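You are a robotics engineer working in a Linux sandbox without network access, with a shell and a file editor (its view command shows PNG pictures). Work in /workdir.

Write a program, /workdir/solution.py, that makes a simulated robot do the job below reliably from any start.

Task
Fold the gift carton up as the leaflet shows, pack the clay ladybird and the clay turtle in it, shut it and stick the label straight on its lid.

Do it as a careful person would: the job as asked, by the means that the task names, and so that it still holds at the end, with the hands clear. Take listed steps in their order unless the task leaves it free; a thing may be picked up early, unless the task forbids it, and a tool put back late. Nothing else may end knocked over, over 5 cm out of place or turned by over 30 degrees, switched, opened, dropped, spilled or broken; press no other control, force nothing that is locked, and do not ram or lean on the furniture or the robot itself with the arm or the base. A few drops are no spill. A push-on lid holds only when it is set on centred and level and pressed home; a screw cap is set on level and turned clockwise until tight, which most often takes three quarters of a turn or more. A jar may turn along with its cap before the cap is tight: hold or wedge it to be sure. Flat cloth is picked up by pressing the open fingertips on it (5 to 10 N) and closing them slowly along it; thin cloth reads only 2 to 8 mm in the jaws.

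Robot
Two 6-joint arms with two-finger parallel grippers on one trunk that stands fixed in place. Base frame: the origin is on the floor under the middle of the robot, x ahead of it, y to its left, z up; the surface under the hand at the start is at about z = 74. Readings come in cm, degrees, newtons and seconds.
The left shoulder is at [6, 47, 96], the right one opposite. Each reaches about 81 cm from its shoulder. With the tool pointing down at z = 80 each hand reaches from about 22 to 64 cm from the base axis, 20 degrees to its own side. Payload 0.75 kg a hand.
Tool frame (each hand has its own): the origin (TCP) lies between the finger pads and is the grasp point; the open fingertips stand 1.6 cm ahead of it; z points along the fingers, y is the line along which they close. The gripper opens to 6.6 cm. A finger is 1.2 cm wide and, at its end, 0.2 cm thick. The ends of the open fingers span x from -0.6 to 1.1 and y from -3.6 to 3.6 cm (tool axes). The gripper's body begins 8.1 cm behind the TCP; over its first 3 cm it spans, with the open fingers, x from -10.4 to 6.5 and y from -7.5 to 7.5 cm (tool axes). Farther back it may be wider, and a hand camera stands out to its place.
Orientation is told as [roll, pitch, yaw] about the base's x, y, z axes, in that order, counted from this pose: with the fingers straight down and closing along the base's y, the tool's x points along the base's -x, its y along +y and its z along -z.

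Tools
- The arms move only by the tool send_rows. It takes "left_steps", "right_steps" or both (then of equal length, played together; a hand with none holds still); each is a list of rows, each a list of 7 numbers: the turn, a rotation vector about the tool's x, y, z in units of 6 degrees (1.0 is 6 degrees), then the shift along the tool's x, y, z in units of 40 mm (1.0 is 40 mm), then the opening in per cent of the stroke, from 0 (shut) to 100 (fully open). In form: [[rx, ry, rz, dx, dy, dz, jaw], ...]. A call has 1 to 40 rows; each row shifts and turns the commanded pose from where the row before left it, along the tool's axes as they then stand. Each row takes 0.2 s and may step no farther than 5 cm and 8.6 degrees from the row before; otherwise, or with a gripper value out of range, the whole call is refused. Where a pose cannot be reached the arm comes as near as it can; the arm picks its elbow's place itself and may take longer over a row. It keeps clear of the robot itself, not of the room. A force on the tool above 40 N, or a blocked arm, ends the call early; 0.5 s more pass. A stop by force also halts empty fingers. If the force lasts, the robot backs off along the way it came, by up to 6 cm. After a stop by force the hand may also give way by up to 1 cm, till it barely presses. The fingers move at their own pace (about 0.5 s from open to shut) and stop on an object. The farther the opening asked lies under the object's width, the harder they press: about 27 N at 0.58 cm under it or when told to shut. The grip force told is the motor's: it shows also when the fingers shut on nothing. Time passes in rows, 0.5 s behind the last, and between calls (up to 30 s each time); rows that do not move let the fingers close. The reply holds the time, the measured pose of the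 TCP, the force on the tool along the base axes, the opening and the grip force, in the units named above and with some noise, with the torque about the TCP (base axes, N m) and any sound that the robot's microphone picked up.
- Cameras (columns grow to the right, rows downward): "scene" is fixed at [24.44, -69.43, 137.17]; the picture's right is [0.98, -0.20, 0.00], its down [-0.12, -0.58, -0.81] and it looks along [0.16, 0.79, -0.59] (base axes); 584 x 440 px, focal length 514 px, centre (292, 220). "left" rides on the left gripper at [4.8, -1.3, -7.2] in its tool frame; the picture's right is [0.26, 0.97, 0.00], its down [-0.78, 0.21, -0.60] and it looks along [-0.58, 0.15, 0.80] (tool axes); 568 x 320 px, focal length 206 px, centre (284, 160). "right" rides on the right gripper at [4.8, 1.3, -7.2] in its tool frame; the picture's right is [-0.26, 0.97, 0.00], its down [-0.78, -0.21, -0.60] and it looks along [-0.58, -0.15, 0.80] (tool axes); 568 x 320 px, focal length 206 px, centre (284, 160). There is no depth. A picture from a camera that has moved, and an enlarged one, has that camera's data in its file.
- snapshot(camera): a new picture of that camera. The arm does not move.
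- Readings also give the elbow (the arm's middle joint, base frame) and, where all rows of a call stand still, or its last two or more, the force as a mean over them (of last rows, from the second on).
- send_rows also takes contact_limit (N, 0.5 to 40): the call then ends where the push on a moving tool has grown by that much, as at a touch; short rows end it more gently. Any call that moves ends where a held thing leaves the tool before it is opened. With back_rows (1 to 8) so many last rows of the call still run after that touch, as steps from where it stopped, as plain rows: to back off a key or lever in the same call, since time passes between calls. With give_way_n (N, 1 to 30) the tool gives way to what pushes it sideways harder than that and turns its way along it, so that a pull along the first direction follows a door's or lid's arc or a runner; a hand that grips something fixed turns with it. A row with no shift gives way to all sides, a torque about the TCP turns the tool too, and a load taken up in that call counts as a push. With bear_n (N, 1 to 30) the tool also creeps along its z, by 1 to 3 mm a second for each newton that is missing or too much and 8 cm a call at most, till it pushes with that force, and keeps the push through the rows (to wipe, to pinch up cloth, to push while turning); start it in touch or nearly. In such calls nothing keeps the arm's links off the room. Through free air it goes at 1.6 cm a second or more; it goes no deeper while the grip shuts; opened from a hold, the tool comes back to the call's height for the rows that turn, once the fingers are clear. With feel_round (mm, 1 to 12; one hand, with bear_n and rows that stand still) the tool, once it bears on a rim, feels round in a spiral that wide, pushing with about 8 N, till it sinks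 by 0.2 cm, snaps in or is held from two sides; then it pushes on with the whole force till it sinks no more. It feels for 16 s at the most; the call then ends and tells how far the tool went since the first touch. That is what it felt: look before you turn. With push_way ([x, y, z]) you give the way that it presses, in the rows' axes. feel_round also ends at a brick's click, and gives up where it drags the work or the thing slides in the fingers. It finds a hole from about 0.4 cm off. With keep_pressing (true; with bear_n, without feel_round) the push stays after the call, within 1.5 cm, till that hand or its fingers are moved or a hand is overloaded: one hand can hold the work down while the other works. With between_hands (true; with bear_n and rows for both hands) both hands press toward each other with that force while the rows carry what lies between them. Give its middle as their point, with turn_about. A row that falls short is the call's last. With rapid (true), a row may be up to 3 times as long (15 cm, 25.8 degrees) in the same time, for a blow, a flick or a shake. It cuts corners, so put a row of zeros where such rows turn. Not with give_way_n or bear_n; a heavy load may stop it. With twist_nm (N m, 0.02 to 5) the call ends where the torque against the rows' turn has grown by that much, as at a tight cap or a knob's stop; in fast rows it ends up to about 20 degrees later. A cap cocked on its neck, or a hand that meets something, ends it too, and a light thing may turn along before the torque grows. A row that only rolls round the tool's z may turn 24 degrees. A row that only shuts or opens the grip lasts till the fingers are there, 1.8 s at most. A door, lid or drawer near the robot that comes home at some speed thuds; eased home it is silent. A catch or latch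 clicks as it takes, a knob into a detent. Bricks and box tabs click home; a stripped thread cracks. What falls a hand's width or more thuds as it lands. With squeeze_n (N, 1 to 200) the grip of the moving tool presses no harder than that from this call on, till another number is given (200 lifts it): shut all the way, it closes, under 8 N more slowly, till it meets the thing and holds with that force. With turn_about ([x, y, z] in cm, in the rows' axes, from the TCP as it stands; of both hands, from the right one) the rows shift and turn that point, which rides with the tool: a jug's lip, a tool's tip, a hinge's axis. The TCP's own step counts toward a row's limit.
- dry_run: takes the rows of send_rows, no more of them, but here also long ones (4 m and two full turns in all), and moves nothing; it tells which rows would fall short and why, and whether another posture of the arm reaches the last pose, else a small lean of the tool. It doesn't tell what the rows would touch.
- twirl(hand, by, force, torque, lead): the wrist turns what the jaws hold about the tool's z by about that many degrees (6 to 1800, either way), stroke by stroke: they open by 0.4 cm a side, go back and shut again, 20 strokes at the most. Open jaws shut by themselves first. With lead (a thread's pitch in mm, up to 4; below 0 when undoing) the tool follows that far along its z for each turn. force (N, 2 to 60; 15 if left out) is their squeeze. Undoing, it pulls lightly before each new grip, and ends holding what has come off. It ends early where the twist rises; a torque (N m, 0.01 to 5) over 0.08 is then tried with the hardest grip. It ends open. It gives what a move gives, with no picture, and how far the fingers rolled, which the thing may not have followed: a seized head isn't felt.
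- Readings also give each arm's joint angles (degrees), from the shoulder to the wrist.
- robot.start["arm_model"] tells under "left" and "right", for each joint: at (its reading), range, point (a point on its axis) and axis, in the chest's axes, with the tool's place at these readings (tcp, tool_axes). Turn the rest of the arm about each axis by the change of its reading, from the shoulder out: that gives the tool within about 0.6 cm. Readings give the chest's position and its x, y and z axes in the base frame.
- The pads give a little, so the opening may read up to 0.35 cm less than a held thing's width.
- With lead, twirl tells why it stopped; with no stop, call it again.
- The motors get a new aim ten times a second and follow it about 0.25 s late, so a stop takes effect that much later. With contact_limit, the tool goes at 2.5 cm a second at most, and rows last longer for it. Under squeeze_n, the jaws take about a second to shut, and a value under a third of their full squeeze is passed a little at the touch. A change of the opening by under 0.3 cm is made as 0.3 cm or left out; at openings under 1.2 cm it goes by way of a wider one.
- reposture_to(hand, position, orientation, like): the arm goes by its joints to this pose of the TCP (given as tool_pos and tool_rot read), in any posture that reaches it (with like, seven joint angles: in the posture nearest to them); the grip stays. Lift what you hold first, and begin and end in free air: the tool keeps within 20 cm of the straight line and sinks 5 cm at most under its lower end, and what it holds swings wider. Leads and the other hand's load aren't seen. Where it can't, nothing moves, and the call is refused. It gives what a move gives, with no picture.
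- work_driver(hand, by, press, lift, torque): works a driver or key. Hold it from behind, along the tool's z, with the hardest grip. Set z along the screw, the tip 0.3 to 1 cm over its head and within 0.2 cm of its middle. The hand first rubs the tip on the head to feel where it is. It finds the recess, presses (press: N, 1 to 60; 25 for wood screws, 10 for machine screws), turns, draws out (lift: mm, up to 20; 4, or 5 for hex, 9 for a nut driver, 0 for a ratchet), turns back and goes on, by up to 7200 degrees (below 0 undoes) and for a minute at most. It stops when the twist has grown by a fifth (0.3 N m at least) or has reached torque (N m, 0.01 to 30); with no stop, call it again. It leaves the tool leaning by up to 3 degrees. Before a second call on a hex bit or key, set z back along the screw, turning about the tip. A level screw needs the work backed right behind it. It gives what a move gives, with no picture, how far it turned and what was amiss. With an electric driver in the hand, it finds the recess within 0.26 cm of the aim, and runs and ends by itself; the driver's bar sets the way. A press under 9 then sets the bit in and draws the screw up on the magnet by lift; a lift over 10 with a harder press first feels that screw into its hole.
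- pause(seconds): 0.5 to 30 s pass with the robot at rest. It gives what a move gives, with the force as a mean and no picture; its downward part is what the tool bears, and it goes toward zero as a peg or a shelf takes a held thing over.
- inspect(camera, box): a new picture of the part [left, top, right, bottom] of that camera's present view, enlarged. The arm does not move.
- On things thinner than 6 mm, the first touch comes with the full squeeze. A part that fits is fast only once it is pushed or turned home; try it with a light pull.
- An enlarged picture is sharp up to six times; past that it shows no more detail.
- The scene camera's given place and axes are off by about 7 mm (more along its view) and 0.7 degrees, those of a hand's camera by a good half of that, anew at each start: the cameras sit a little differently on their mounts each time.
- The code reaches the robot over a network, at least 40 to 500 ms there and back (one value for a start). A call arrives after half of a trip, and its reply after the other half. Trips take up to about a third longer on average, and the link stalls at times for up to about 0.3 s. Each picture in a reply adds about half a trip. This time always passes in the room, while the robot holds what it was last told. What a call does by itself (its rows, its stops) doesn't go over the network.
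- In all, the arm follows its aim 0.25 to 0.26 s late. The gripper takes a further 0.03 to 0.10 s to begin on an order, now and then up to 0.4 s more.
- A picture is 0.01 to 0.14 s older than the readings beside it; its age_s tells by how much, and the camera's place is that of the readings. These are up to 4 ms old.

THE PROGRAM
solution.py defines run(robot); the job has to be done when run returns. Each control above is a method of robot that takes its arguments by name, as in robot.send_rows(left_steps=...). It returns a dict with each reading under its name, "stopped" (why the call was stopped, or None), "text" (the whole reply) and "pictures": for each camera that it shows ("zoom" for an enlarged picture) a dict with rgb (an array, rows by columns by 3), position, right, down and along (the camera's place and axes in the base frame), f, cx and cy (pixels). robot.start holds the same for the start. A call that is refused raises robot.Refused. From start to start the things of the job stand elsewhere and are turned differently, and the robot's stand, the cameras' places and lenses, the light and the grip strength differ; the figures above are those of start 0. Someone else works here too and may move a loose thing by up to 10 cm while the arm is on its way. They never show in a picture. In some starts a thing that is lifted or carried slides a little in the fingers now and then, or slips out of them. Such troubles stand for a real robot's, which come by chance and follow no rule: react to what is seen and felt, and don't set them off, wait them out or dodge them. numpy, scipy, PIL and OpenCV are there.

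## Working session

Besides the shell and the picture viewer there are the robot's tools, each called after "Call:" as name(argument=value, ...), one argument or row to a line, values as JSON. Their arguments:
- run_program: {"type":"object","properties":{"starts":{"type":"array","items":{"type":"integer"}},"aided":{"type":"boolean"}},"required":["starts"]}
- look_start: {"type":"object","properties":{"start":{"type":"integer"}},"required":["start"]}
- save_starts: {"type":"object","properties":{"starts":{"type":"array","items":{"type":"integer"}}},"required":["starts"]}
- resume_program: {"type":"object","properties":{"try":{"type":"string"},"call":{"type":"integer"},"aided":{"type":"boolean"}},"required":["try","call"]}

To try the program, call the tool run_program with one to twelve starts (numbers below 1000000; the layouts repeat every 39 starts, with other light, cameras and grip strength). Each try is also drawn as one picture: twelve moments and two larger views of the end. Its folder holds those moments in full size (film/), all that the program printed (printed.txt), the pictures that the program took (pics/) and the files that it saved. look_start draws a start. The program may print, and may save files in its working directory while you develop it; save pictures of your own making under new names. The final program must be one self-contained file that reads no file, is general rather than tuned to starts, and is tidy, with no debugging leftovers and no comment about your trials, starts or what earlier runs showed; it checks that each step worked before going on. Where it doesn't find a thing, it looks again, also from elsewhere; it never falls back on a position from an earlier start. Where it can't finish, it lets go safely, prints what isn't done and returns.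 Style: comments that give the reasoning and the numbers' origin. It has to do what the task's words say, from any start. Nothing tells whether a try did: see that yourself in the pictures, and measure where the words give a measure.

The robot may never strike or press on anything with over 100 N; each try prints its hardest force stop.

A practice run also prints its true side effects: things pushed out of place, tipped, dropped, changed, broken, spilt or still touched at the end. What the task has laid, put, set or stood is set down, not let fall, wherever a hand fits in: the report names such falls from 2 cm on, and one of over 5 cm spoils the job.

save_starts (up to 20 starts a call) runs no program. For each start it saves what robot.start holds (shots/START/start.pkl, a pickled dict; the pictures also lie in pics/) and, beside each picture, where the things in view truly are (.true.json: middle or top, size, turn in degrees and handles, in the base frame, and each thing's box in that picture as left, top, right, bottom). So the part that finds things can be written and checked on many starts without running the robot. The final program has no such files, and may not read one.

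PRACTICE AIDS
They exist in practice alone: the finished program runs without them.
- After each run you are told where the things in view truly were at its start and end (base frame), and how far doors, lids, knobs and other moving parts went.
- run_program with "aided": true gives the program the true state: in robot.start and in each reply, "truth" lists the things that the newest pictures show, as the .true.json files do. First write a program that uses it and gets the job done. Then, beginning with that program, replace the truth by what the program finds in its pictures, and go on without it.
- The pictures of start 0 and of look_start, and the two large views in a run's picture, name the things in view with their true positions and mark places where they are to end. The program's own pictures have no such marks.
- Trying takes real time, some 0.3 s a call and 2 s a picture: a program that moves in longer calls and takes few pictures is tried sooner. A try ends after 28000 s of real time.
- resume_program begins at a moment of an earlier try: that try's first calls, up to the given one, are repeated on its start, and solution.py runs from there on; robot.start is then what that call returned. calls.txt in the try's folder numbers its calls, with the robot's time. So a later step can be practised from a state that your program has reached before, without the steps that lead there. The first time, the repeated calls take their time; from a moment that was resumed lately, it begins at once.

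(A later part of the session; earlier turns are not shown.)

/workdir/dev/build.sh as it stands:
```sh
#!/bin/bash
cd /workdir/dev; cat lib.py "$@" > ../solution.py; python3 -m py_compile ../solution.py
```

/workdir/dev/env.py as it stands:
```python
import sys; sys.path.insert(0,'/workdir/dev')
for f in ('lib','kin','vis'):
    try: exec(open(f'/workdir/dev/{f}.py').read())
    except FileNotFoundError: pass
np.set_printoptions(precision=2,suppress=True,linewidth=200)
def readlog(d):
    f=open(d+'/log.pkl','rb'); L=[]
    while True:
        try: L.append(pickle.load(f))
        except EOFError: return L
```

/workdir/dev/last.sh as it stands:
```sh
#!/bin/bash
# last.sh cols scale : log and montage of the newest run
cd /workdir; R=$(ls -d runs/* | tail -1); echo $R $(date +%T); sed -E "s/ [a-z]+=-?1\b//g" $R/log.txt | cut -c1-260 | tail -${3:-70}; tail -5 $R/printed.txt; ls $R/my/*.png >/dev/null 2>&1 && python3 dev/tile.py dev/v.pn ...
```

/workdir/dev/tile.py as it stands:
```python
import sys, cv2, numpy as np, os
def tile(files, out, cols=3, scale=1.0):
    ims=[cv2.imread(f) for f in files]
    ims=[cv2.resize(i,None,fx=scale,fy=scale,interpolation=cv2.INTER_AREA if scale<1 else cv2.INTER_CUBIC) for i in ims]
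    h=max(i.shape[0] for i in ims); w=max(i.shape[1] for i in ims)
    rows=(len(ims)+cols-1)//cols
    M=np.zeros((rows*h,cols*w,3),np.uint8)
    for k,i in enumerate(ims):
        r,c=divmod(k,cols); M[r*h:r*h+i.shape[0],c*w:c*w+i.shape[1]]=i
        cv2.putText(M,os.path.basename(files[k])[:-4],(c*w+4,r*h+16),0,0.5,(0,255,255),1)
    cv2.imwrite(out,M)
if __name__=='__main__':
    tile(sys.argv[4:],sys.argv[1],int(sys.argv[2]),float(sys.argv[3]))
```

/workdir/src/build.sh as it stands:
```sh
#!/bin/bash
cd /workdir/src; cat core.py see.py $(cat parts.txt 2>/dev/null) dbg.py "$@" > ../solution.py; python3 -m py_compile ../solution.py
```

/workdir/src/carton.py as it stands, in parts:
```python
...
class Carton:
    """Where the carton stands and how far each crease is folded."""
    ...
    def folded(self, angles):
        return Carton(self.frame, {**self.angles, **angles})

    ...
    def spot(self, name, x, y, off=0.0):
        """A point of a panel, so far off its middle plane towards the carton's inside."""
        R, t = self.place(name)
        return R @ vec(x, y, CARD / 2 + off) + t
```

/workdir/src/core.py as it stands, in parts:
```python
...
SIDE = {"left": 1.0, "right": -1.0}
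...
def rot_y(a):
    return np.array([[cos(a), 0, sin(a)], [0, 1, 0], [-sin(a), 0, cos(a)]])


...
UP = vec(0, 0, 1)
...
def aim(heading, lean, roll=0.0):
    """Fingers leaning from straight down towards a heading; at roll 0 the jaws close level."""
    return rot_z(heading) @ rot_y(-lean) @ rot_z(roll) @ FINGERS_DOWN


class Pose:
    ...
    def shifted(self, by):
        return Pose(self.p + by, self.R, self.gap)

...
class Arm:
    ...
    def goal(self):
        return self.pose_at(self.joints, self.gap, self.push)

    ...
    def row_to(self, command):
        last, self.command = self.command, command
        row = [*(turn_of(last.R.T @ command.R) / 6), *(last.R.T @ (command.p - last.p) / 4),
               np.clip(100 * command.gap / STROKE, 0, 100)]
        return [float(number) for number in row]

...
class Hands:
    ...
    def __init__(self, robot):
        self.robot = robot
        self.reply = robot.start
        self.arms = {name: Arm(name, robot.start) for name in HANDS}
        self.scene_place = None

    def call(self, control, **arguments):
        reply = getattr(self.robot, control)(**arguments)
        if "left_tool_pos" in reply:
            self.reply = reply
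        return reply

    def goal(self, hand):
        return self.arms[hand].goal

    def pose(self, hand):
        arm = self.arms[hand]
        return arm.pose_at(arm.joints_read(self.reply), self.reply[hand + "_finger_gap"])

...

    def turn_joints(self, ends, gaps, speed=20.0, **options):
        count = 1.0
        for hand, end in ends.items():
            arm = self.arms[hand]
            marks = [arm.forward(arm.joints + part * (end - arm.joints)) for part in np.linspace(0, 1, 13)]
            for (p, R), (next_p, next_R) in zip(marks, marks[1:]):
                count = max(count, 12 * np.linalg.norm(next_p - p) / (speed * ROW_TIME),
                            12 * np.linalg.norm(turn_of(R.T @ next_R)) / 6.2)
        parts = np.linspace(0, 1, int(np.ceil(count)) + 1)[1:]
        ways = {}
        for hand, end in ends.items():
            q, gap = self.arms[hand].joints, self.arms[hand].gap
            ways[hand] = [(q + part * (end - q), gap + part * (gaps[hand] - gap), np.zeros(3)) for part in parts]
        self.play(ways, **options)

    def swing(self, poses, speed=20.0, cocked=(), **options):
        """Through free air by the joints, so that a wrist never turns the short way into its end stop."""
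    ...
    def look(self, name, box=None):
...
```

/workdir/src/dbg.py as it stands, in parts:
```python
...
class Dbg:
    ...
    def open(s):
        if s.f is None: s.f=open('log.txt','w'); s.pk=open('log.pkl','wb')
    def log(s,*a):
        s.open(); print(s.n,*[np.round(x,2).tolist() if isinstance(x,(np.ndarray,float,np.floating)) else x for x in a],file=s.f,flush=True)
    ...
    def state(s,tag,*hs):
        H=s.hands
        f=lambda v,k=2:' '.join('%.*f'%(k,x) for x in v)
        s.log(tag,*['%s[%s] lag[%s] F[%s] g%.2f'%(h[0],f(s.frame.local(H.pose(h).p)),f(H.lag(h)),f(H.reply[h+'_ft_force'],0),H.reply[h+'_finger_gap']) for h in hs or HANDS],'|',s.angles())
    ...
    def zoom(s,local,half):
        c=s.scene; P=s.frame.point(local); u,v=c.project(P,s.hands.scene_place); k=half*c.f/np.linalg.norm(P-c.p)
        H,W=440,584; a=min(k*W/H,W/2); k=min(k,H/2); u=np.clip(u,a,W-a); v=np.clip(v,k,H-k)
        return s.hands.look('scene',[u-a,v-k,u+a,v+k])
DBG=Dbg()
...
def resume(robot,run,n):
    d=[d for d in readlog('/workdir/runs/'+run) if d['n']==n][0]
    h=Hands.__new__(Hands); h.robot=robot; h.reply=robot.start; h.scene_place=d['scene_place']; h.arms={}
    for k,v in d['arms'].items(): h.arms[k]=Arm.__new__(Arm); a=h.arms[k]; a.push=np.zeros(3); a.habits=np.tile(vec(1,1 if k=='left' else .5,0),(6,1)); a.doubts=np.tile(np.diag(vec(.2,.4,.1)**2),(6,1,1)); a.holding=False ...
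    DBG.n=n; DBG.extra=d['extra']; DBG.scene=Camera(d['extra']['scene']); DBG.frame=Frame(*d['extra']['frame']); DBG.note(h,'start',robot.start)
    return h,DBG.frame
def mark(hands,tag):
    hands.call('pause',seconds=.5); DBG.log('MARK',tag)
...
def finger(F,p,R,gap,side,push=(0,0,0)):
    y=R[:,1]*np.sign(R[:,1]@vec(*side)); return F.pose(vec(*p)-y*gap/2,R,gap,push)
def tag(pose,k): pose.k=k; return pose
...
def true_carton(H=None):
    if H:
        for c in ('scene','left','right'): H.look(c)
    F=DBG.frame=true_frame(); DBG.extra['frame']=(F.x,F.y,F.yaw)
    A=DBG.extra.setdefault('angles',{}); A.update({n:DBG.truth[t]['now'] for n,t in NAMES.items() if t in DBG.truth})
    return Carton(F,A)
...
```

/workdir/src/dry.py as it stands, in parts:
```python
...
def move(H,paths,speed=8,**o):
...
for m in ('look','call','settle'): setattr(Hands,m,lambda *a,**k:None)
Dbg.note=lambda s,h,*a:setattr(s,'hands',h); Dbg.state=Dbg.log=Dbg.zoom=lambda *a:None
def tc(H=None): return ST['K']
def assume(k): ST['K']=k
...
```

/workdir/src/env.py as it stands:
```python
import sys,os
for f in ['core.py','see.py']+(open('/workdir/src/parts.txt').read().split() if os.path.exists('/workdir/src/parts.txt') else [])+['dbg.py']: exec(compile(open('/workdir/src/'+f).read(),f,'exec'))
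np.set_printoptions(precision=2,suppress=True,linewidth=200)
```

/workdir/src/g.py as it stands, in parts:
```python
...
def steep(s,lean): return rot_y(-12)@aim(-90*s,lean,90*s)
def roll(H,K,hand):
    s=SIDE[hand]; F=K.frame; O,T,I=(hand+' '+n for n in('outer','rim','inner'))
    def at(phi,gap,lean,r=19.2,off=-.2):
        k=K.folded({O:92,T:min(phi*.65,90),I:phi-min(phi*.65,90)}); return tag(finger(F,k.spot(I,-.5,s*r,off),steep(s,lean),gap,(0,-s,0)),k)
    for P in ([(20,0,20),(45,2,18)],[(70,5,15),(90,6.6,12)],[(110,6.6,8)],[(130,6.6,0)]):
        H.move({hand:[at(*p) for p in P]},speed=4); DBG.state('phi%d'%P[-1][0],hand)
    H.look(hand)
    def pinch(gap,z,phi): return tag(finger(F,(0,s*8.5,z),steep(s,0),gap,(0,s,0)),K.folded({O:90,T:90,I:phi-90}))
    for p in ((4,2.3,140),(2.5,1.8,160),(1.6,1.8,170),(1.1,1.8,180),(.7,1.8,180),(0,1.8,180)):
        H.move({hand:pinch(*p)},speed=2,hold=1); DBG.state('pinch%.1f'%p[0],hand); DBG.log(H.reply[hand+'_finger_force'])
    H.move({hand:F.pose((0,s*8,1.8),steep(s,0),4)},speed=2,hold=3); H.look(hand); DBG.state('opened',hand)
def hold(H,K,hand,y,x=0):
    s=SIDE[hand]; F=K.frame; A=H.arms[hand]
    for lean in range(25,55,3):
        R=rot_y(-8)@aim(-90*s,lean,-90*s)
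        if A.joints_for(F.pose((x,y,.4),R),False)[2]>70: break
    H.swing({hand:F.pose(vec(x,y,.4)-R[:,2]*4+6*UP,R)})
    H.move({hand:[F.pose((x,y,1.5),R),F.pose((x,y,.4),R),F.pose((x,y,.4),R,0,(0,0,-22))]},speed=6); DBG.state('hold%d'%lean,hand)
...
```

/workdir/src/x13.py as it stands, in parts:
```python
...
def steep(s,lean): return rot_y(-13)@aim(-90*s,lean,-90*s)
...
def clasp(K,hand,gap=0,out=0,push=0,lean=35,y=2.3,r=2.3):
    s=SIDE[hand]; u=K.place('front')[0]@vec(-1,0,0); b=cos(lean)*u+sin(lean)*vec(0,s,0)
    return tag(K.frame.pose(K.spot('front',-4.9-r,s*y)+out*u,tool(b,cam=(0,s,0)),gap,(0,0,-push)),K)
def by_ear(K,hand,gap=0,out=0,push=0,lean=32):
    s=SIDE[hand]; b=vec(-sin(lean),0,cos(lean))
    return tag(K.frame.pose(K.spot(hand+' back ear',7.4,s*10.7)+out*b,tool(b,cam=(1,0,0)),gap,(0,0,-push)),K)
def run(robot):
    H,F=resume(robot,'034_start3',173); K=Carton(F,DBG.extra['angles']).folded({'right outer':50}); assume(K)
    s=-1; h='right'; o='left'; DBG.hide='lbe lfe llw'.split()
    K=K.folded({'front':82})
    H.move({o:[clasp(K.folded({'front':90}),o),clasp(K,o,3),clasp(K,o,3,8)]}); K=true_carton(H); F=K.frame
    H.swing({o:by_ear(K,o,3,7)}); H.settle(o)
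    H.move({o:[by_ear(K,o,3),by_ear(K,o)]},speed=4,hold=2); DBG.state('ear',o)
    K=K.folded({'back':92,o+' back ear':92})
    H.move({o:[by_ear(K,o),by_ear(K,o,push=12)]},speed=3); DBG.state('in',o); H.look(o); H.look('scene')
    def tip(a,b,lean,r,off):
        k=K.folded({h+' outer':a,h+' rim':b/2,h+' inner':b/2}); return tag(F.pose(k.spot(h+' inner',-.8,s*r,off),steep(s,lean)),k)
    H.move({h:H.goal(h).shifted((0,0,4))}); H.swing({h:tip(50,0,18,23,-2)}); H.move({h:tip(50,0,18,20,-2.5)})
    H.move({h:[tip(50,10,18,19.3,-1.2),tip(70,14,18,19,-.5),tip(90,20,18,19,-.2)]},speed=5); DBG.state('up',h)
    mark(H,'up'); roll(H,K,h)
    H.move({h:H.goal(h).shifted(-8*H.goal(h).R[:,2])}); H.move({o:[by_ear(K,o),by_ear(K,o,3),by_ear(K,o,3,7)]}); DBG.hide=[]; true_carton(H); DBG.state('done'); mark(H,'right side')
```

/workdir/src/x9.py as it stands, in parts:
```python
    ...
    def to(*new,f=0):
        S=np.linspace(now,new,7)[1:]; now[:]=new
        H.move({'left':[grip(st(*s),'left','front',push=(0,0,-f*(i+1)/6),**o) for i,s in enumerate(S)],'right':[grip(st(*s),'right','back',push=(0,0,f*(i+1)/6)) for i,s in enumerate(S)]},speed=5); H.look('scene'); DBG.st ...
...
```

```bash
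cd /workdir/src; python3 - <<'E'
x=open('x13.py').read(); g=x[:x.index('def run')]; open('g.py','w').write(g)
run='''def run(robot):
    H,F=resume(robot,'035_start3',203); K=Carton(F,DBG.extra['angles']).folded({'right outer':90,'right rim':90,'right inner':90,'back':88,'left back ear':92}); assume(K)
    s=-1; h='right'; o='left'; DBG.hide='lbe lfe llw'.split()
    def P(z,gap=0,push=0,lean=0): return F.pose((-.5,-8.3,z),steep(s,lean),gap,(0,0,-push))
    H.move({o:[by_ear(K,o),by_ear(K,o,3),by_ear(K,o,3,5).shifted(3*UP)]}); DBG.state('alone',h)
    H.swing({o:clasp(K,o,3,6).shifted((0,3,0))}); H.look(o); H.move({o:[clasp(K,o,3),clasp(K,o)]},speed=4,hold=2); DBG.state('clasped',o)
    K=K.folded({'front':95}); H.move({o:clasp(K,o)},speed=2); DBG.state('front in'); DBG.zoom((0,-7,3),7); mark(H,'in')
    H.move({h:P(1.8,1.2)},hold=2); DBG.state('loose',h)
    H.move({h:[P(3.5,1.2),P(3.5,0)]},speed=2,hold=2); DBG.state('high',h)
    for p in (10,20,28): H.move({h:P(3.5,0,p)},hold=1); DBG.state('push%d'%p,h)
    H.move({h:P(3.5,0,10,10)},hold=1); DBG.state('lean',h)
    H.move({h:[P(3.5,0),P(3.5,3)]},hold=3); DBG.state('open',h)
'''
open('x14.py','w').write(g+run)
E
python3 dry.py x14.py 0,0 | grep -o "^[0-9]* \| l\.[^,]*" | tr '\n' ' '; ./build.sh x14.py
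```

```text
1   l.f+/left front ear -0.3  l.rail/r.rail 0.7  l.d405/stand 0.5 6  7  8  9  10  11  
```

Call:
resume_program(
  try="035_start3",
  call=203,
  aided=true,
)

```text
start 3: the program ran to its end; ended at 459 s after 14 calls; force stops 0; side effects: gift front is still touched; picture: runs/036_start3/film.png
truly, at the start (base frame, cm): gift carton middle [33.5, 0.1, 74.7], turned -90.0 degrees; clay ladybird middle [50.1, 21.9, 75.5], turned -81.0 degrees; gift carton inside top [33.9, 0.1, 74.9], turned -90.0 degrees; clay turtle middle [49.0, 34.8, 75.5], turned -90.0 degrees; label middle [43.9, -32.0, 82.1], turned -90.0 degrees; gift carton right outer wall middle [33.4, -11.2, 74.7], turned to 0.0 degrees (shut 90.0, open 0.0); gift carton right wall top middle [33.4, -14.5, 74.7], turned to -0.0 degrees (shut 90.0, open 0.0); gift carton right inner wall middle [33.4, -17.7, 74.7], turned to -0.0 degrees (shut 90.0, open 0.0); gift carton right front ear middle [25.7, -10.0, 74.7], turned to -0.0 degrees (shut 90.0, open 0.0); gift carton right back ear middle [41.1, -10.1, 74.7], turned to 0.0 degrees (shut 90.0, open 0.0); gift carton front wall middle [25.7, 0.1, 74.7], turned to 0.0 degrees (shut 90.0, open 0.0); gift carton back wall middle [41.4, 0.0, 74.7], turned to -0.0 degrees (shut 90.0, open 0.0); blue craft board middle [41.0, 0.0, 74.3], turned -90.0 degrees; gift carton left inner wall middle [33.6, 17.8, 74.7], turned to -0.0 degrees (shut 90.0, open 0.0); gift carton right lid wing middle [49.0, -9.3, 74.7], turned to 0.0 degrees (shut 90.0, open 0.0); gift carton left wall top middle [33.5, 14.6, 74.7], turned to -0.0 degrees (shut 90.0, open 0.0)
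truly, at the end (base frame, cm): gift carton middle [33.8, 1.8, 75.0], turned -90.0 degrees; clay ladybird middle [50.1, 21.9, 75.5], turned -81.0 degrees; gift carton inside top [34.2, 1.8, 75.1], turned -90.0 degrees; clay turtle middle [49.0, 34.8, 75.5], turned -90.0 degrees; label middle [43.9, -31.9, 82.1], turned -90.0 degrees; gift carton right wall top middle [34.0, -6.3, 80.9], turned to 75.3 degrees (shut 90.0, open 0.0); gift carton right inner wall middle [33.9, -5.9, 78.1], turned to 103.8 degrees (shut 90.0, open 0.0); gift carton right outer wall middle [33.9, -6.6, 77.8], turned to 89.7 degrees (shut 90.0, open 0.0); gift carton right front ear middle [31.2, -6.3, 77.7], turned to 89.5 degrees (shut 90.0, open 0.0); gift carton front wall middle [29.0, 1.7, 78.0], turned to 91.3 degrees (shut 90.0, open 0.0); gift carton right back ear middle [37.2, -6.2, 77.9], turned to 89.8 degrees (shut 90.0, open 0.0); gift carton left front ear middle [31.1, 9.5, 77.9], turned to 95.9 degrees (shut 90.0, open 0.0); gift carton left back ear middle [37.1, 9.7, 78.1], turned to 91.0 degrees (shut 90.0, open 0.0); gift carton right lid wing middle [40.7, -7.6, 85.2], turned to 1.3 degrees (shut 90.0, open 0.0); gift carton left outer wall middle [33.7, 13.1, 75.2], turned to 0.9 degrees (shut 90.0, open 0.0); gift carton back wall middle [39.3, 1.8, 77.8], turned to 80.6 degrees (shut 90.0, open 0.0)
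truly, parts that move: gift carton right outer wall turns from 90 (shut) to 0 (open) degrees: 0 at the start, 0 to 90.8 on the way, 89.7 at the end; gift carton right wall top turns from 90 (shut) to 0 (open) degrees: -0 at the start, -0 to 81.6 on the way, 75.3 at the end; gift carton right inner wall turns from 90 (shut) to 0 (open) degrees: -0 at the start, -0 to 109.8 on the way, 103.8 at the end; gift carton right front ear turns from 90 (shut) to 0 (open) degrees: -0 at the start, -0 to 97.5 on the way, 89.5 at the end; gift carton right back ear turns from 90 (shut) to 0 (open) degrees: 0 at the start, 0 to 101.7 on the way, 89.8 at the end; gift carton front wall turns from 90 (shut) to 0 (open) degrees: 0 at the start, 0 to 91.3 on the way, 91.3 at the end; gift carton back wall turns from 90 (shut) to 0 (open) degrees: -0 at the start, -0 to 87.7 on the way, 80.6 at the end; gift carton left inner wall turns from 90 (shut) to 0 (open) degrees: -0 at the start, -0 to -0 on the way, -0 at the end
```

```bash
cd /workdir; dev/last.sh 2 1 60
```

```text
runs/036_start3 12:29:12
204 alone r[-0.52 -8.35 1.89] lag[-0.02 -0.20 0.08] F[4 9 -0] g0.85 | bw=88 fw=81 rbe=90 rfe=90 riw=109 row=90 rwt=71 C-0.1,-0.3,0.4 y1 t1
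207 clasped l[-5.06 2.15 2.56] lag[0.20 -0.14 0.14] F[-2 4 3] g0.18 | bw=87 fw=81 rbe=90 rfe=90 riw=109 row=90 rwt=71 C0.1,-0.4,0.6 y-0 t0
208 front in l[-4.58 2.19 2.72] lag[0.12 -0.11 0.28] F[-6 6 4] g0.22 r[-0.44 -8.48 2.07] lag[0.07 -0.33 0.26] F[3 5 -6] g0.85 | bw=87 fw=91 rbe=90 rfe=90 riw=108 row=90 rwt=72 C0.2,-0.4,0.6 y-0 t1
210 MARK in
211 loose r[-0.51 -8.44 1.99] lag[-0.01 -0.14 0.19] F[-4 -10 3] g1.15 | bw=81 fw=90 rbe=90 rfe=90 riw=108 row=90 rwt=71 C0.2,-0.4,0.4 y-0 t3
212 high r[-0.41 -8.47 3.82] lag[0.10 -0.17 0.32] F[-1 -2 1] g0.89 | bw=81 fw=91 rbe=90 rfe=90 riw=109 row=90 rwt=71 C0.4,-0.4,0.6 y-0 t3
213 push10 r[-0.56 -8.49 3.73] lag[-0.06 -0.19 0.23] F[3 3 2] g0.89 | bw=81 fw=91 rbe=90 rfe=90 riw=109 row=90 rwt=71 C0.3,-0.4,0.5 y-0 t3
214 push20 r[-1.08 -8.63 3.33] lag[-0.57 -0.34 -0.17] F[1 -2 9] g0.85 | bw=81 fw=91 rbe=90 rfe=90 riw=109 row=90 rwt=71 C-0.0,-0.5,0.4 y-2 t2
215 push28 r[-1.18 -8.63 3.28] lag[-0.68 -0.34 -0.22] F[5 4 16] g0.85 | bw=81 fw=91 rbe=90 rfe=90 riw=109 row=90 rwt=71 C-0.0,-0.5,0.4 y-2 t2
216 lean r[-1.22 -8.65 3.27] lag[-0.72 -0.36 -0.23] F[5 11 3] g1.00 | bw=80 fw=91 rbe=90 rfe=90 riw=110 row=90 rwt=70 C-0.1,-0.6,0.4 y-2 t2
217 open r[-0.53 -8.36 3.60] lag[-0.03 -0.06 0.10] F[-5 -9 2] g3.00 | bw=81 fw=91 rbe=90 rfe=90 riw=104 row=90 rwt=75 C0.2,-0.4,0.4 y-1 t2
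```

```bash
cd /workdir/src; python3 - <<'E'
from env import *
ks=set()
for r in ('034','035','036'):
    L=readlog('/workdir/runs/%s_start3'%r)
    for d in L: ks|=set(d)
print(sorted(ks))
print([t for t in L[-1]['truth'] if 'inner' in t['name']])
E
cat ../runs/036_start3/printed.txt | tail -5; tail -12 ../runs/036_start3/calls.txt
```

```text
['5.73 times; it has an f, cx and cy of its own', 'arm_model', 'arms', 'chest axes', 'chest position', 'clock', 'extra', 'kind', "left joints allow a turn about the tool's z of", 'left_elbow', 'left_finger_force', 'left_finger_gap', 'left_ft_force', 'left_joint angles', 'left_mean force', 'left_moment', 'left_tool_pos', 'left_tool_rot', 'n', "right joints allow a turn about the tool's z of", 'right_elbow', 'right_finger_force', 'right_finger_gap', 'right_ft_force', 'right_joint angles', 'right_mean force', 'right_moment', 'right_tool_pos', 'right_tool_rot', 'scene_place', 'stopped', 'stopped in row 3 (right hand)', 'stopped in row 4 (right hand)', 'taken', 'truth']
[{'name': 'gift carton right inner wall', 'centre': [33.9, -5.9, 78.1], 'handles': [[33.9, -5.8, 76.0]], 'moves': 'turns', 'axis': [-1.0, -0.01, 0.03], 'pivot': [34.0, -6.0, 81.0], 'now': 103.8, 'shut_open': [90.0, 0.0]}]
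206 433.4 s snapshot
207 437.6 s send_rows
208 439.0 s send_rows
209 439.3 s inspect
210 440.8 s pause
211 442.3 s send_rows
212 450.3 s send_rows
213 451.5 s send_rows
214 453.2 s send_rows
215 454.4 s send_rows
216 456.1 s send_rows
217 458.5 s send_rows
```

View /workdir/dev/v.png

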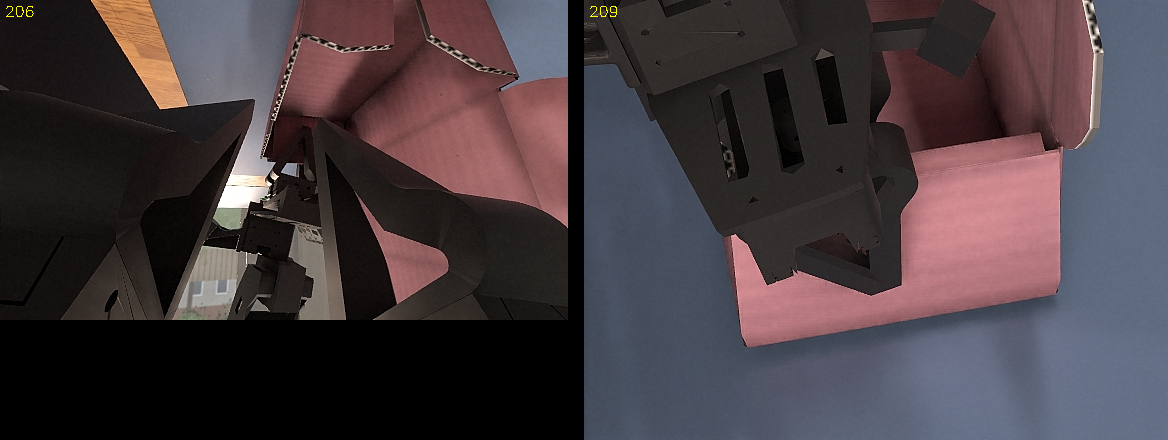

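```bash
cd /workdir/src; python3 - <<'E'
g=open('g.py').read()
run='''def run(robot):
    H,F=resume(robot,'036_start3',217); K=Carton(F,DBG.extra['angles']).folded({'right outer':90,'right rim':90,'right inner':90,'back':81,'front':91,'left back ear':92}); assume(K)
    s=-1; h='right'; o='left'; DBG.hide='lbe lfe llw'.split()
    def P(z,push=0): return F.pose((0,-8.2,z),rot_y(-10)@aim(90,0,180),0,(0,0,-push))
    H.move({h:H.goal(h).shifted((-1,0,6)),o:clasp(K,o,3)}); H.move({o:clasp(K,o,3,6).shifted((0,5,0))}); DBG.state('free',h)
    H.swing({h:P(9)}); H.look(h); H.look(o); H.move({h:P(6.5)},speed=3); DBG.state('on',h)
    for p in (6,12,18,24,32): H.move({h:P(6.3,p)},hold=1); DBG.state('push%d'%p,h)
    DBG.zoom((0,-7,3),7); H.move({h:[P(6.3),P(9)]},hold=3); DBG.state('off',h); H.call('pause',seconds=10); H.look(o); DBG.state('off',h)
'''
open('x14.py','w').write(g+run)
E
python3 dry.py x14.py 0,0; ./build.sh x14.py
```

```text
1 L47 l.f+/left front ear -0.3, l.d405/r.rail 0.4
```

Call:
resume_program(
  try="036_start3",
  call=217,
  aided=true,
)

```text
start 3: the program crashed; ended at 484 s after 14 calls; force stops 1, the hardest at 42 N; side effects: none; picture: runs/037_start3/film.png
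truly, at the start (base frame, cm): gift carton middle [33.5, 0.1, 74.7], turned -90.0 degrees; clay ladybird middle [50.1, 21.9, 75.5], turned -81.0 degrees; gift carton inside top [33.9, 0.1, 74.9], turned -90.0 degrees; clay turtle middle [49.0, 34.8, 75.5], turned -90.0 degrees; label middle [43.9, -32.0, 82.1], turned -90.0 degrees; gift carton right outer wall middle [33.4, -11.2, 74.7], turned to 0.0 degrees (shut 90.0, open 0.0); gift carton right wall top middle [33.4, -14.5, 74.7], turned to -0.0 degrees (shut 90.0, open 0.0); gift carton right inner wall middle [33.4, -17.7, 74.7], turned to -0.0 degrees (shut 90.0, open 0.0); gift carton right front ear middle [25.7, -10.0, 74.7], turned to -0.0 degrees (shut 90.0, open 0.0); gift carton right back ear middle [41.1, -10.1, 74.7], turned to 0.0 degrees (shut 90.0, open 0.0); gift carton front wall middle [25.7, 0.1, 74.7], turned to 0.0 degrees (shut 90.0, open 0.0); gift carton back wall middle [41.4, 0.0, 74.7], turned to -0.0 degrees (shut 90.0, open 0.0); blue craft board middle [41.0, 0.0, 74.3], turned -90.0 degrees; gift carton left inner wall middle [33.6, 17.8, 74.7], turned to -0.0 degrees (shut 90.0, open 0.0); gift carton right lid wing middle [49.0, -9.3, 74.7], turned to 0.0 degrees (shut 90.0, open 0.0); gift carton left wall top middle [33.5, 14.6, 74.7], turned to -0.0 degrees (shut 90.0, open 0.0)
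truly, at the end (base frame, cm): gift carton middle [34.2, 1.4, 74.7], turned -89.0 degrees; clay ladybird middle [50.1, 21.9, 75.5], turned -81.0 degrees; gift carton inside top [34.6, 1.4, 74.9], turned -89.0 degrees; clay turtle middle [49.0, 34.8, 75.5], turned -90.0 degrees; label middle [43.9, -31.9, 82.1], turned -90.0 degrees; gift carton right wall top middle [34.3, -6.6, 80.7], turned to 87.4 degrees (shut 90.0, open 0.0); gift carton right inner wall middle [34.3, -6.2, 77.8], turned to 91.9 degrees (shut 90.0, open 0.0); gift carton right outer wall middle [34.3, -6.9, 77.7], turned to 89.5 degrees (shut 90.0, open 0.0); gift carton right lid wing middle [39.6, -7.8, 85.4], turned to 1.3 degrees (shut 90.0, open 0.0); gift carton left front ear middle [31.2, 9.1, 77.6], turned to 95.9 degrees (shut 90.0, open 0.0); gift carton left lid wing middle [39.1, 10.9, 85.4], turned to 3.0 degrees (shut 90.0, open 0.0); gift carton front wall middle [29.2, 1.3, 77.7], turned to 89.4 degrees (shut 90.0, open 0.0); gift carton lid middle [39.4, 1.5, 85.4], turned to 0.0 degrees (shut 90.0, open 0.0); gift carton left back ear middle [36.9, 9.4, 77.6], turned to 91.0 degrees (shut 90.0, open 0.0); gift carton back wall middle [39.2, 1.5, 77.7], turned to 88.1 degrees (shut 90.0, open 0.0); gift carton left outer wall middle [33.9, 12.7, 74.8], turned to 0.0 degrees (shut 90.0, open 0.0)
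truly, parts that move: gift carton right outer wall turns from 90 (shut) to 0 (open) degrees: 0 at the start, 0 to 90 on the way, 89.5 at the end; gift carton right wall top turns from 90 (shut) to 0 (open) degrees: -0 at the start, -0 to 87.4 on the way, 87.4 at the end; gift carton right inner wall turns from 90 (shut) to 0 (open) degrees: -0 at the start, -0 to 109.8 on the way, 91.9 at the end; gift carton right front ear turns from 90 (shut) to 0 (open) degrees: -0 at the start, -0 to 89.5 on the way, 89.4 at the end; gift carton right back ear turns from 90 (shut) to 0 (open) degrees: 0 at the start, 0 to 89.8 on the way, 89.5 at the end; gift carton front wall turns from 90 (shut) to 0 (open) degrees: 0 at the start, 0 to 91.3 on the way, 89.4 at the end; gift carton back wall turns from 90 (shut) to 0 (open) degrees: -0 at the start, -0 to 88.1 on the way, 88.1 at the end; gift carton left inner wall turns from 90 (shut) to 0 (open) degrees: -0 at the start, -0 to -0 on the way, -0 at the end
Traceback (most recent call last):
  File "solution.py", line 855, in run
    for p in (6,12,18,24,32): H.move({h:P(6.3,p)},hold=1); DBG.state('push%d'%p,h)
                              ~~~~~~^^^^^^^^^^^^^^^^^^^^^
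  File "solution.py", line 329, in move
    self.play(ways, **options)
    ~~~~~~~~~^^^^^^^^^^^^^^^^^
  File "solution.py", line 315, in play
    raise Upset(stop)
<run_path>.Upset: stopped in row 2 (right hand): the force on the tool passed its limit at 42 N (the readings are from after the stop); the commanded pose is now the measured one
```

```bash
cd /workdir; dev/last.sh 2 1 60
```

```text
runs/037_start3 12:32:24
219 free r[-1.60 -8.24 9.68] lag[-0.10 0.04 0.18] F[1 2 -8] g3.00 | fw=91 rbe=90 rfe=90 riw=104 row=90 rwt=75 C0.2,-0.4,0.1 y-0 t0
224 on r[0.14 -8.26 6.43] lag[0.14 -0.06 -0.07] F[2 2 4] g0.00 | bw=81 fw=91 rbe=90 rfe=90 riw=104 row=90 rwt=75 C0.2,-0.4,0.1 y-0 t0
225 push6 r[0.11 -8.29 6.21] lag[0.11 -0.09 -0.09] F[3 4 11] g0.00 | bw=81 fw=91 rbe=90 rfe=89 riw=102 row=90 rwt=77 C0.2,-0.4,0.1 y-0 t0
226 push12 r[0.11 -8.29 6.18] lag[0.11 -0.09 -0.12] F[3 5 17] g0.00 | bw=81 fw=89 rbe=90 rfe=89 riw=99 row=90 rwt=80 C0.2,-0.4,0.1 y-0 t0
227 !! ['heard: click']
227 push18 r[0.12 -8.36 6.15] lag[0.12 -0.16 -0.15] F[2 -1 21] g0.00 | bw=81 fw=89 rbe=90 rfe=89 riw=97 row=90 rwt=82 C0.2,-0.4,0.2 y-1 t1
228 push24 r[0.08 -8.49 6.10] lag[0.09 -0.29 -0.20] F[-1 -4 27] g0.00 | bw=82 fw=89 rbe=90 rfe=89 riw=94 row=89 rwt=86 C0.2,-0.5,0.4 y-1 t2
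229 !! ['stopped in row 2 (right hand): the force on the tool passed its limit at 42 N (the readings are from after the stop); the commanded pose is now the measured one']
    self.play(ways, **options)
    ~~~~~~~~~^^^^^^^^^^^^^^^^^
  File "solution.py", line 315, in play
    raise Upset(stop)
<run_path>.Upset: stopped in row 2 (right hand): the force on the tool passed its limit at 42 N (the readings are from after the stop); the commanded pose is now the measured one
```

```bash
cd /workdir/src
python3 - <<'E'
c=open('core.py').read()
c=c.replace('''    def turn_joints(self''','''    def jaws(self, hand, gap, squeeze=200):
        """Opens or shuts one hand on the spot; returns the opening that it came to."""
        arm = self.arms[hand]
        arm.gap = arm.command.gap = gap
        self.call("send_rows", squeeze_n=squeeze, **{hand + "_steps": [arm.row_to(arm.command)] * 2})
        return self.reply[hand + "_finger_gap"]

    def turn_joints(self''').replace('''            self.reply = reply
        return reply''','''            self.reply = reply
        self.clicks += reply["text"].count("click")
        return reply''').replace("        self.scene_place = None\n","        self.scene_place = None\n        self.clicks = 0\n")
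open('core.py','w').write(c)
d=open('dbg.py').read().replace("h.arms={}","h.arms={}; h.clicks=0"); open('dbg.py','w').write(d)
d=open('dry.py').read().replace("Dbg.note=lambda","Hands.jaws=lambda H,h,g,*a:(setattr(H.arms[h],'gap',g),.3)[1]\nDbg.note=lambda"); open('dry.py','w').write(d)
g=open('g.py').read()
a=g.index('def roll'); b=g.index('def hold')
g=g[:a]+'''def roll(H,K,hand):
    s=SIDE[hand]; F=K.frame; O,T,I=(hand+' '+n for n in('outer','rim','inner'))
    def at(a,phi,r,gap,lean):
        rim=min(phi-10,100 if a<85 else 82); k=K.folded({O:a,T:rim,I:phi-rim}); return tag(finger(F,k.spot(I,-.8,s*r,-.25),steep(s,lean),gap,(0,-s,0)),k)
    for P in ([(92,45,17.8,3,16),(90,65,17.2,6.6,12)],[(80,90,17,6.6,10)],[(58,109,17,6.6,10)],[(75,100,18.3,6,10),(88,92,19.2,5.8,10)],[(90,110,19.2,5.6,8)],[(90,130,19.2,4.8,5)]):
        H.move({hand:[at(*p) for p in P]},speed=4); DBG.state('phi%d'%P[-1][1],hand)
    def pinch(gap,z,phi): return tag(finger(F,(-.5,s*8.5,z),steep(s,gap),gap,(0,s,0)),K.folded({O:90,T:90,I:phi-90}))
    H.move({hand:[pinch(3,2.5,155),pinch(1.6,2.5,170)]},speed=3); DBG.state('near',hand); mark(H,'near')
    H.jaws(hand,0,5); DBG.state('soft',hand); DBG.log(H.reply[hand+'_finger_force'])
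    H.move({hand:H.goal(hand).shifted(-1.5*UP)},speed=2); DBG.state('drag',hand)
    H.jaws(hand,3); DBG.state('opened',hand)
'''+g[b:]
open('g.py','w').write(g)
run='''def run(robot):
    H,F=resume(robot,'035_start3',187); K=Carton(F,DBG.extra['angles']).folded({'right outer':90,'back':90,'left back ear':92}); assume(K)
    s=-1; h='right'; o='left'; DBG.hide='lbe lfe llw'.split()
    roll(H,K,h)
    H.move({h:H.goal(h).shifted(-8*H.goal(h).R[:,2])}); H.move({o:[by_ear(K,o),by_ear(K,o,3),by_ear(K,o,3,7)]}); DBG.hide=[]; true_carton(H); DBG.state('done'); mark(H,'right side')
'''
open('x14.py','w').write(g+run)
E
python3 dry.py x14.py 0,0 | sed 's/l.f+.left front ear -0.5//'; ./build.sh x14.py
```

```text
1 L22<46 l.f+/left front ear -0.4, l.f+/left back ear -0.3
2 L22<46 l.f+/left front ear -0.4, l.f+/left back ear -0.3
3 L22<46 l.f+/left front ear -0.4, l.f+/left back ear -0.3
4 L22<46 l.f+/left front ear -0.4, l.f+/left back ear -0.3
5 L22<46 l.f+/left front ear -0.4, l.f+/left back ear -0.3, l.rail/r.rail 1.2
6 L22<46 l.f+/left front ear -0.4, l.f+/left back ear -0.3, l.rail/r.rail 0.5
7 L24<46 l.f+/left front ear -0.4, l.f+/left back ear -0.3, l.rail/r.rail 0.6
8 L26<46 l.f+/left front ear -0.4, l.f+/left back ear -0.3, l.rail/r.rail 1.1, r.f+/right outer -0.6, r.f+/right rim -0.5, r.f-/right front ear -0.4, r.f-/right inner -0.7
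9 L47 l.f+/left front ear -0.4, l.f+/left back ear -0.3, l.rail/r.rail 1.2
10 L47 l.f+/left front ear -0.4, l.d405/stand 0.6, r.f-/right inner -0.3, l.rail/r.rail 1.1
```

Call:
resume_program(
  try="035_start3",
  call=187,
  aided=true,
)

```text
start 3: the program ran to its end; ended at 428 s after 17 calls; force stops 0; side effects: none; picture: runs/038_start3/film.png
truly, at the start (base frame, cm): gift carton middle [33.5, 0.1, 74.7], turned -90.0 degrees; clay ladybird middle [50.1, 21.9, 75.5], turned -81.0 degrees; gift carton inside top [33.9, 0.1, 74.9], turned -90.0 degrees; clay turtle middle [49.0, 34.8, 75.5], turned -90.0 degrees; label middle [43.9, -32.0, 82.1], turned -90.0 degrees; gift carton right outer wall middle [33.4, -11.2, 74.7], turned to 0.0 degrees (shut 90.0, open 0.0); gift carton right wall top middle [33.4, -14.5, 74.7], turned to -0.0 degrees (shut 90.0, open 0.0); gift carton right inner wall middle [33.4, -17.7, 74.7], turned to -0.0 degrees (shut 90.0, open 0.0); gift carton right front ear middle [25.7, -10.0, 74.7], turned to -0.0 degrees (shut 90.0, open 0.0); gift carton right back ear middle [41.1, -10.1, 74.7], turned to 0.0 degrees (shut 90.0, open 0.0); gift carton front wall middle [25.7, 0.1, 74.7], turned to 0.0 degrees (shut 90.0, open 0.0); gift carton back wall middle [41.4, 0.0, 74.7], turned to -0.0 degrees (shut 90.0, open 0.0); blue craft board middle [41.0, 0.0, 74.3], turned -90.0 degrees; gift carton left inner wall middle [33.6, 17.8, 74.7], turned to -0.0 degrees (shut 90.0, open 0.0); gift carton right lid wing middle [49.0, -9.3, 74.7], turned to 0.0 degrees (shut 90.0, open 0.0); gift carton left wall top middle [33.5, 14.6, 74.7], turned to -0.0 degrees (shut 90.0, open 0.0)
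truly, at the end (base frame, cm): gift carton middle [33.4, 2.0, 74.7], turned -89.0 degrees; clay ladybird middle [50.1, 21.9, 75.5], turned -81.0 degrees; gift carton inside top [33.8, 2.0, 74.9], turned -89.0 degrees; clay turtle middle [49.0, 34.8, 75.5], turned -90.0 degrees; label middle [43.9, -31.9, 82.1], turned -90.0 degrees; gift carton right inner wall middle [33.7, -7.6, 81.6], turned to 47.8 degrees (shut 90.0, open 0.0); gift carton left front ear middle [30.0, 9.6, 77.8], turned to 97.3 degrees (shut 90.0, open 0.0); gift carton right front ear middle [30.4, -6.1, 77.8], turned to 88.2 degrees (shut 90.0, open 0.0); gift carton right wall top middle [33.7, -10.0, 79.7], turned to 46.9 degrees (shut 90.0, open 0.0); gift carton left back ear middle [36.6, 10.0, 77.9], turned to 91.6 degrees (shut 90.0, open 0.0); gift carton right outer wall middle [33.7, -8.2, 77.1], turned to 51.0 degrees (shut 90.0, open 0.0); gift carton right back ear middle [37.0, -5.9, 77.9], turned to 90.4 degrees (shut 90.0, open 0.0); gift carton left lid wing middle [40.1, 11.5, 85.2], turned to 3.0 degrees (shut 90.0, open 0.0); gift carton right lid wing middle [40.6, -7.2, 85.2], turned to 1.4 degrees (shut 90.0, open 0.0); gift carton left outer wall middle [33.1, 13.3, 74.8], turned to 0.6 degrees (shut 90.0, open 0.0); gift carton front wall middle [28.1, 1.9, 77.6], turned to 81.1 degrees (shut 90.0, open 0.0)
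truly, parts that move: gift carton right outer wall turns from 90 (shut) to 0 (open) degrees: 0 at the start, 0 to 90.8 on the way, 51 at the end; gift carton right wall top turns from 90 (shut) to 0 (open) degrees: -0 at the start, -0 to 86.5 on the way, 46.9 at the end; gift carton right inner wall turns from 90 (shut) to 0 (open) degrees: -0 at the start, -0 to 85.6 on the way, 47.8 at the end; gift carton right front ear turns from 90 (shut) to 0 (open) degrees: -0 at the start, -0 to 97.6 on the way, 88.2 at the end; gift carton right back ear turns from 90 (shut) to 0 (open) degrees: 0 at the start, 0 to 101.7 on the way, 90.4 at the end; gift carton front wall turns from 90 (shut) to 0 (open) degrees: 0 at the start, 0 to 81.2 on the way, 81.1 at the end; gift carton back wall turns from 90 (shut) to 0 (open) degrees: -0 at the start, -0 to 87.8 on the way, 87.8 at the end; gift carton left inner wall turns from 90 (shut) to 0 (open) degrees: -0 at the start, -0 to -0 on the way, -0 at the end
```

```bash
cd /workdir; dev/last.sh 2 1 60
```

```text
runs/038_start3 12:36:13
188 phi65 r[-0.61 -8.82 7.28] lag[0.03 0.15 0.30] F[1 1 4] g6.59 | rbe=102 rfe=97 riw=12 row=91 rwt=50 C-0.0,-0.2,0.1 y1 t0
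189 phi90 r[-0.58 -9.70 6.60] lag[0.09 0.19 0.35] F[1 1 5] g6.59 | rbe=102 rfe=97 riw=11 row=87 rwt=63 C-0.0,-0.2,0.1 y1 t0
190 phi109 r[-0.56 -11.94 6.05] lag[0.11 0.11 0.47] F[5 9 -1] g6.59 | rbe=102 rfe=97 riw=10 row=65 rwt=86 C-0.0,-0.2,0.1 y1 t0
191 phi92 r[-0.54 -6.67 6.10] lag[0.15 -0.30 0.18] F[-5 -11 2] g5.77 | rbe=102 rfe=97 riw=7 row=91 rwt=79 C-0.0,-0.2,0.2 y1 t0
192 phi110 r[-0.56 -6.38 4.74] lag[0.16 -0.13 0.23] F[-4 -10 3] g5.48 | fw=81 rbe=102 rfe=97 riw=20 row=91 rwt=84 C-0.0,-0.2,0.1 y1 t0
193 phi130 r[-0.61 -6.52 3.72] lag[0.14 0.03 0.37] F[-4 -8 4] g4.85 | fw=81 rbe=102 rfe=98 riw=36 row=91 rwt=85 C-0.0,-0.2,0.1 y1 t0
194 near r[-0.24 -7.79 3.08] lag[0.27 -0.08 0.56] F[5 7 -2] g1.70 | fw=81 rbe=95 rfe=93 riw=83 row=90 rwt=82 C0.1,-0.1,0.1 y2 t0
195 MARK near
196 soft r[-0.25 -7.85 3.07] lag[0.26 -0.15 0.55] F[3 5 -4] g1.66 | bw=88 rbe=93 rfe=91 riw=84 row=90 rwt=82 C-0.0,-0.1,0.1 y2 t0
196 4.0
197 drag r[-0.05 -7.72 1.76] lag[0.45 -0.01 0.74] F[-2 -3 11] g1.89 | fw=81 rbe=91 rfe=90 riw=86 row=89 rwt=82 C-0.0,-0.1,0.1 y2 t0
198 opened r[-0.14 -7.81 1.28] lag[0.37 -0.10 0.25] F[2 1 5] g3.00 | fw=81 rbe=90 rfe=89 riw=83 row=89 rwt=81 C-0.0,-0.1,0.1 y2 t0
203 done l[-1.57 8.13 8.43] lag[-0.27 0.02 -0.16] F[4 -8 -7] g3.00 r[-2.17 -7.59 9.06] lag[-0.07 0.14 0.24] F[2 3 -6] g3.00 | fw=81 lbe=92 lfe=97 llw=3 rbe=90 rfe=88 riw=48 row=51 rwt=47 C0.0,0.0,0.1 y-0 t0
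204 MARK right side
```

```bash
cd /workdir/src; python3 - <<'E'
g=open('g.py').read()
run='''def run(robot):
    H,F=resume(robot,'038_start3',195); K=Carton(F,DBG.extra['angles']).folded({'right outer':90,'back':90,'left back ear':92}); assume(K)
    s=-1; h=hand='right'; o='left'; DBG.hide='lbe lfe llw'.split()
    for f in (9,200,6,3):
        H.jaws(hand,0,f); DBG.state('sq%d %.1f'%(f,H.reply[hand+'_finger_force']),hand)
    H.move({hand:H.goal(hand).shifted(-1.2*UP)},speed=2); DBG.state('drag',hand)
    H.jaws(hand,0,1); DBG.state('sq1',hand)
    H.jaws(hand,3); DBG.state('opened',hand)
    H.move({h:H.goal(h).shifted(-8*H.goal(h).R[:,2])}); DBG.state('out',hand)
'''
open('x14.py','w').write(g+run)
E
./build.sh x14.py
```

```text
(no output)
```

Call:
resume_program(
  try="038_start3",
  call=195,
  aided=true,
)

```text
start 3: the program ran to its end; ended at 428 s after 8 calls; force stops 0; side effects: gift left back ear is still touched; gift left front ear is still touched; picture: runs/039_start3/film.png
truly, at the start (base frame, cm): gift carton middle [33.5, 0.1, 74.7], turned -90.0 degrees; clay ladybird middle [50.1, 21.9, 75.5], turned -81.0 degrees; gift carton inside top [33.9, 0.1, 74.9], turned -90.0 degrees; clay turtle middle [49.0, 34.8, 75.5], turned -90.0 degrees; label middle [43.9, -32.0, 82.1], turned -90.0 degrees; gift carton right outer wall middle [33.4, -11.2, 74.7], turned to 0.0 degrees (shut 90.0, open 0.0); gift carton right wall top middle [33.4, -14.5, 74.7], turned to -0.0 degrees (shut 90.0, open 0.0); gift carton right inner wall middle [33.4, -17.7, 74.7], turned to -0.0 degrees (shut 90.0, open 0.0); gift carton right front ear middle [25.7, -10.0, 74.7], turned to -0.0 degrees (shut 90.0, open 0.0); gift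 carton right back ear middle [41.1, -10.1, 74.7], turned to 0.0 degrees (shut 90.0, open 0.0); gift carton front wall middle [25.7, 0.1, 74.7], turned to 0.0 degrees (shut 90.0, open 0.0); gift carton back wall middle [41.4, 0.0, 74.7], turned to -0.0 degrees (shut 90.0, open 0.0); blue craft board middle [41.0, 0.0, 74.3], turned -90.0 degrees; gift carton left inner wall middle [33.6, 17.8, 74.7], turned to -0.0 degrees (shut 90.0, open 0.0); gift carton right lid wing middle [49.0, -9.3, 74.7], turned to 0.0 degrees (shut 90.0, open 0.0); gift carton left wall top middle [33.5, 14.6, 74.7], turned to -0.0 degrees (shut 90.0, open 0.0)
truly, at the end (base frame, cm): gift carton middle [33.6, 2.1, 74.9], turned -87.0 degrees; clay ladybird middle [50.1, 21.9, 75.5], turned -81.0 degrees; gift carton inside top [34.0, 2.1, 75.0], turned -87.0 degrees; clay turtle middle [49.0, 34.8, 75.5], turned -90.0 degrees; label middle [43.9, -31.9, 82.1], turned -90.0 degrees; gift carton left back ear middle [36.1, 10.2, 77.6], turned to 92.4 degrees (shut 90.0, open 0.0); gift carton left front ear middle [30.0, 9.6, 77.8], turned to 99.3 degrees (shut 90.0, open 0.0); gift carton left outer wall middle [33.1, 13.4, 74.8], turned to 1.6 degrees (shut 90.0, open 0.0); gift carton right inner wall middle [34.0, -7.2, 81.7], turned to 52.7 degrees (shut 90.0, open 0.0); gift carton right front ear middle [30.7, -6.1, 78.1], turned to 87.9 degrees (shut 90.0, open 0.0); gift carton right wall top middle [34.1, -9.8, 80.0], turned to 47.0 degrees (shut 90.0, open 0.0); gift carton left wall top middle [32.9, 16.7, 74.8], turned to 0.0 degrees (shut 90.0, open 0.0); gift carton left lid wing middle [38.3, 11.8, 85.4], turned to 3.0 degrees (shut 90.0, open 0.0); gift carton right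 lid wing middle [39.2, -6.8, 85.6], turned to 1.4 degrees (shut 90.0, open 0.0); gift carton back wall middle [38.6, 2.4, 77.8], turned to 87.8 degrees (shut 90.0, open 0.0); gift carton right outer wall middle [34.1, -8.0, 77.4], turned to 51.5 degrees (shut 90.0, open 0.0)
truly, parts that move: gift carton right outer wall turns from 90 (shut) to 0 (open) degrees: 0 at the start, 0 to 90.8 on the way, 51.5 at the end; gift carton right wall top turns from 90 (shut) to 0 (open) degrees: -0 at the start, -0 to 86.5 on the way, 47 at the end; gift carton right inner wall turns from 90 (shut) to 0 (open) degrees: -0 at the start, -0 to 91.2 on the way, 52.7 at the end; gift carton right front ear turns from 90 (shut) to 0 (open) degrees: -0 at the start, -0 to 97.6 on the way, 87.9 at the end; gift carton right back ear turns from 90 (shut) to 0 (open) degrees: 0 at the start, 0 to 101.7 on the way, 89.7 at the end; gift carton front wall turns from 90 (shut) to 0 (open) degrees: 0 at the start, 0 to 81 on the way, 81 at the end; gift carton back wall turns from 90 (shut) to 0 (open) degrees: -0 at the start, -0 to 87.8 on the way, 87.8 at the end; gift carton left inner wall turns from 90 (shut) to 0 (open) degrees: -0 at the start, -0 to -0 on the way, -0 at the end
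```

```bash
cd /workdir; dev/last.sh 2 1 60
```

```text
runs/039_start3 12:38:24
196 sq9 7.2 r[-0.25 -7.92 3.09] lag[0.26 -0.21 0.56] F[2 2 -4] g1.55 | bw=88 rbe=90 rfe=89 riw=85 row=89 rwt=82 C-0.0,-0.1,0.1 y2 t0
197 sq200 23.4 r[-0.26 -7.94 3.08] lag[0.25 -0.23 0.56] F[3 4 -3] g1.44 | bw=88 rbe=90 rfe=89 riw=89 row=89 rwt=80 C-0.0,-0.1,0.1 y2 t0
198 sq6 6.9 r[-0.26 -7.95 3.09] lag[0.25 -0.24 0.57] F[4 7 -2] g1.48 | bw=88 rbe=90 rfe=89 riw=90 row=89 rwt=79 C-0.0,-0.1,0.1 y2 t0
199 sq3 3.4 r[-0.27 -7.95 3.09] lag[0.24 -0.24 0.57] F[4 6 -2] g1.52 | bw=88 rbe=90 rfe=89 riw=90 row=89 rwt=79 C-0.0,-0.1,0.1 y2 t0
200 drag r[-0.15 -7.83 1.87] lag[0.36 -0.13 0.55] F[-2 -6 9] g1.70 | bw=88 fw=81 rbe=90 rfe=89 riw=91 row=89 rwt=78 C-0.0,-0.1,0.1 y2 t0
201 sq1 r[-0.14 -7.82 1.76] lag[0.37 -0.12 0.43] F[0 1 8] g1.74 | bw=88 fw=81 rbe=90 rfe=89 riw=91 row=89 rwt=78 C-0.0,-0.1,0.1 y2 t0
202 opened r[-0.30 -7.96 1.41] lag[0.21 -0.26 0.09] F[-4 -6 3] g3.03 | bw=88 fw=81 rbe=90 rfe=89 riw=86 row=89 rwt=78 C-0.0,-0.1,0.1 y2 t0
203 out r[-2.39 -7.83 9.23] lag[-0.09 0.09 0.12] F[2 3 -6] g3.03 | bw=88 low=2 rbe=90 rfe=88 riw=53 row=52 rwt=47 C-0.0,-0.1,0.3 y2 t1
```

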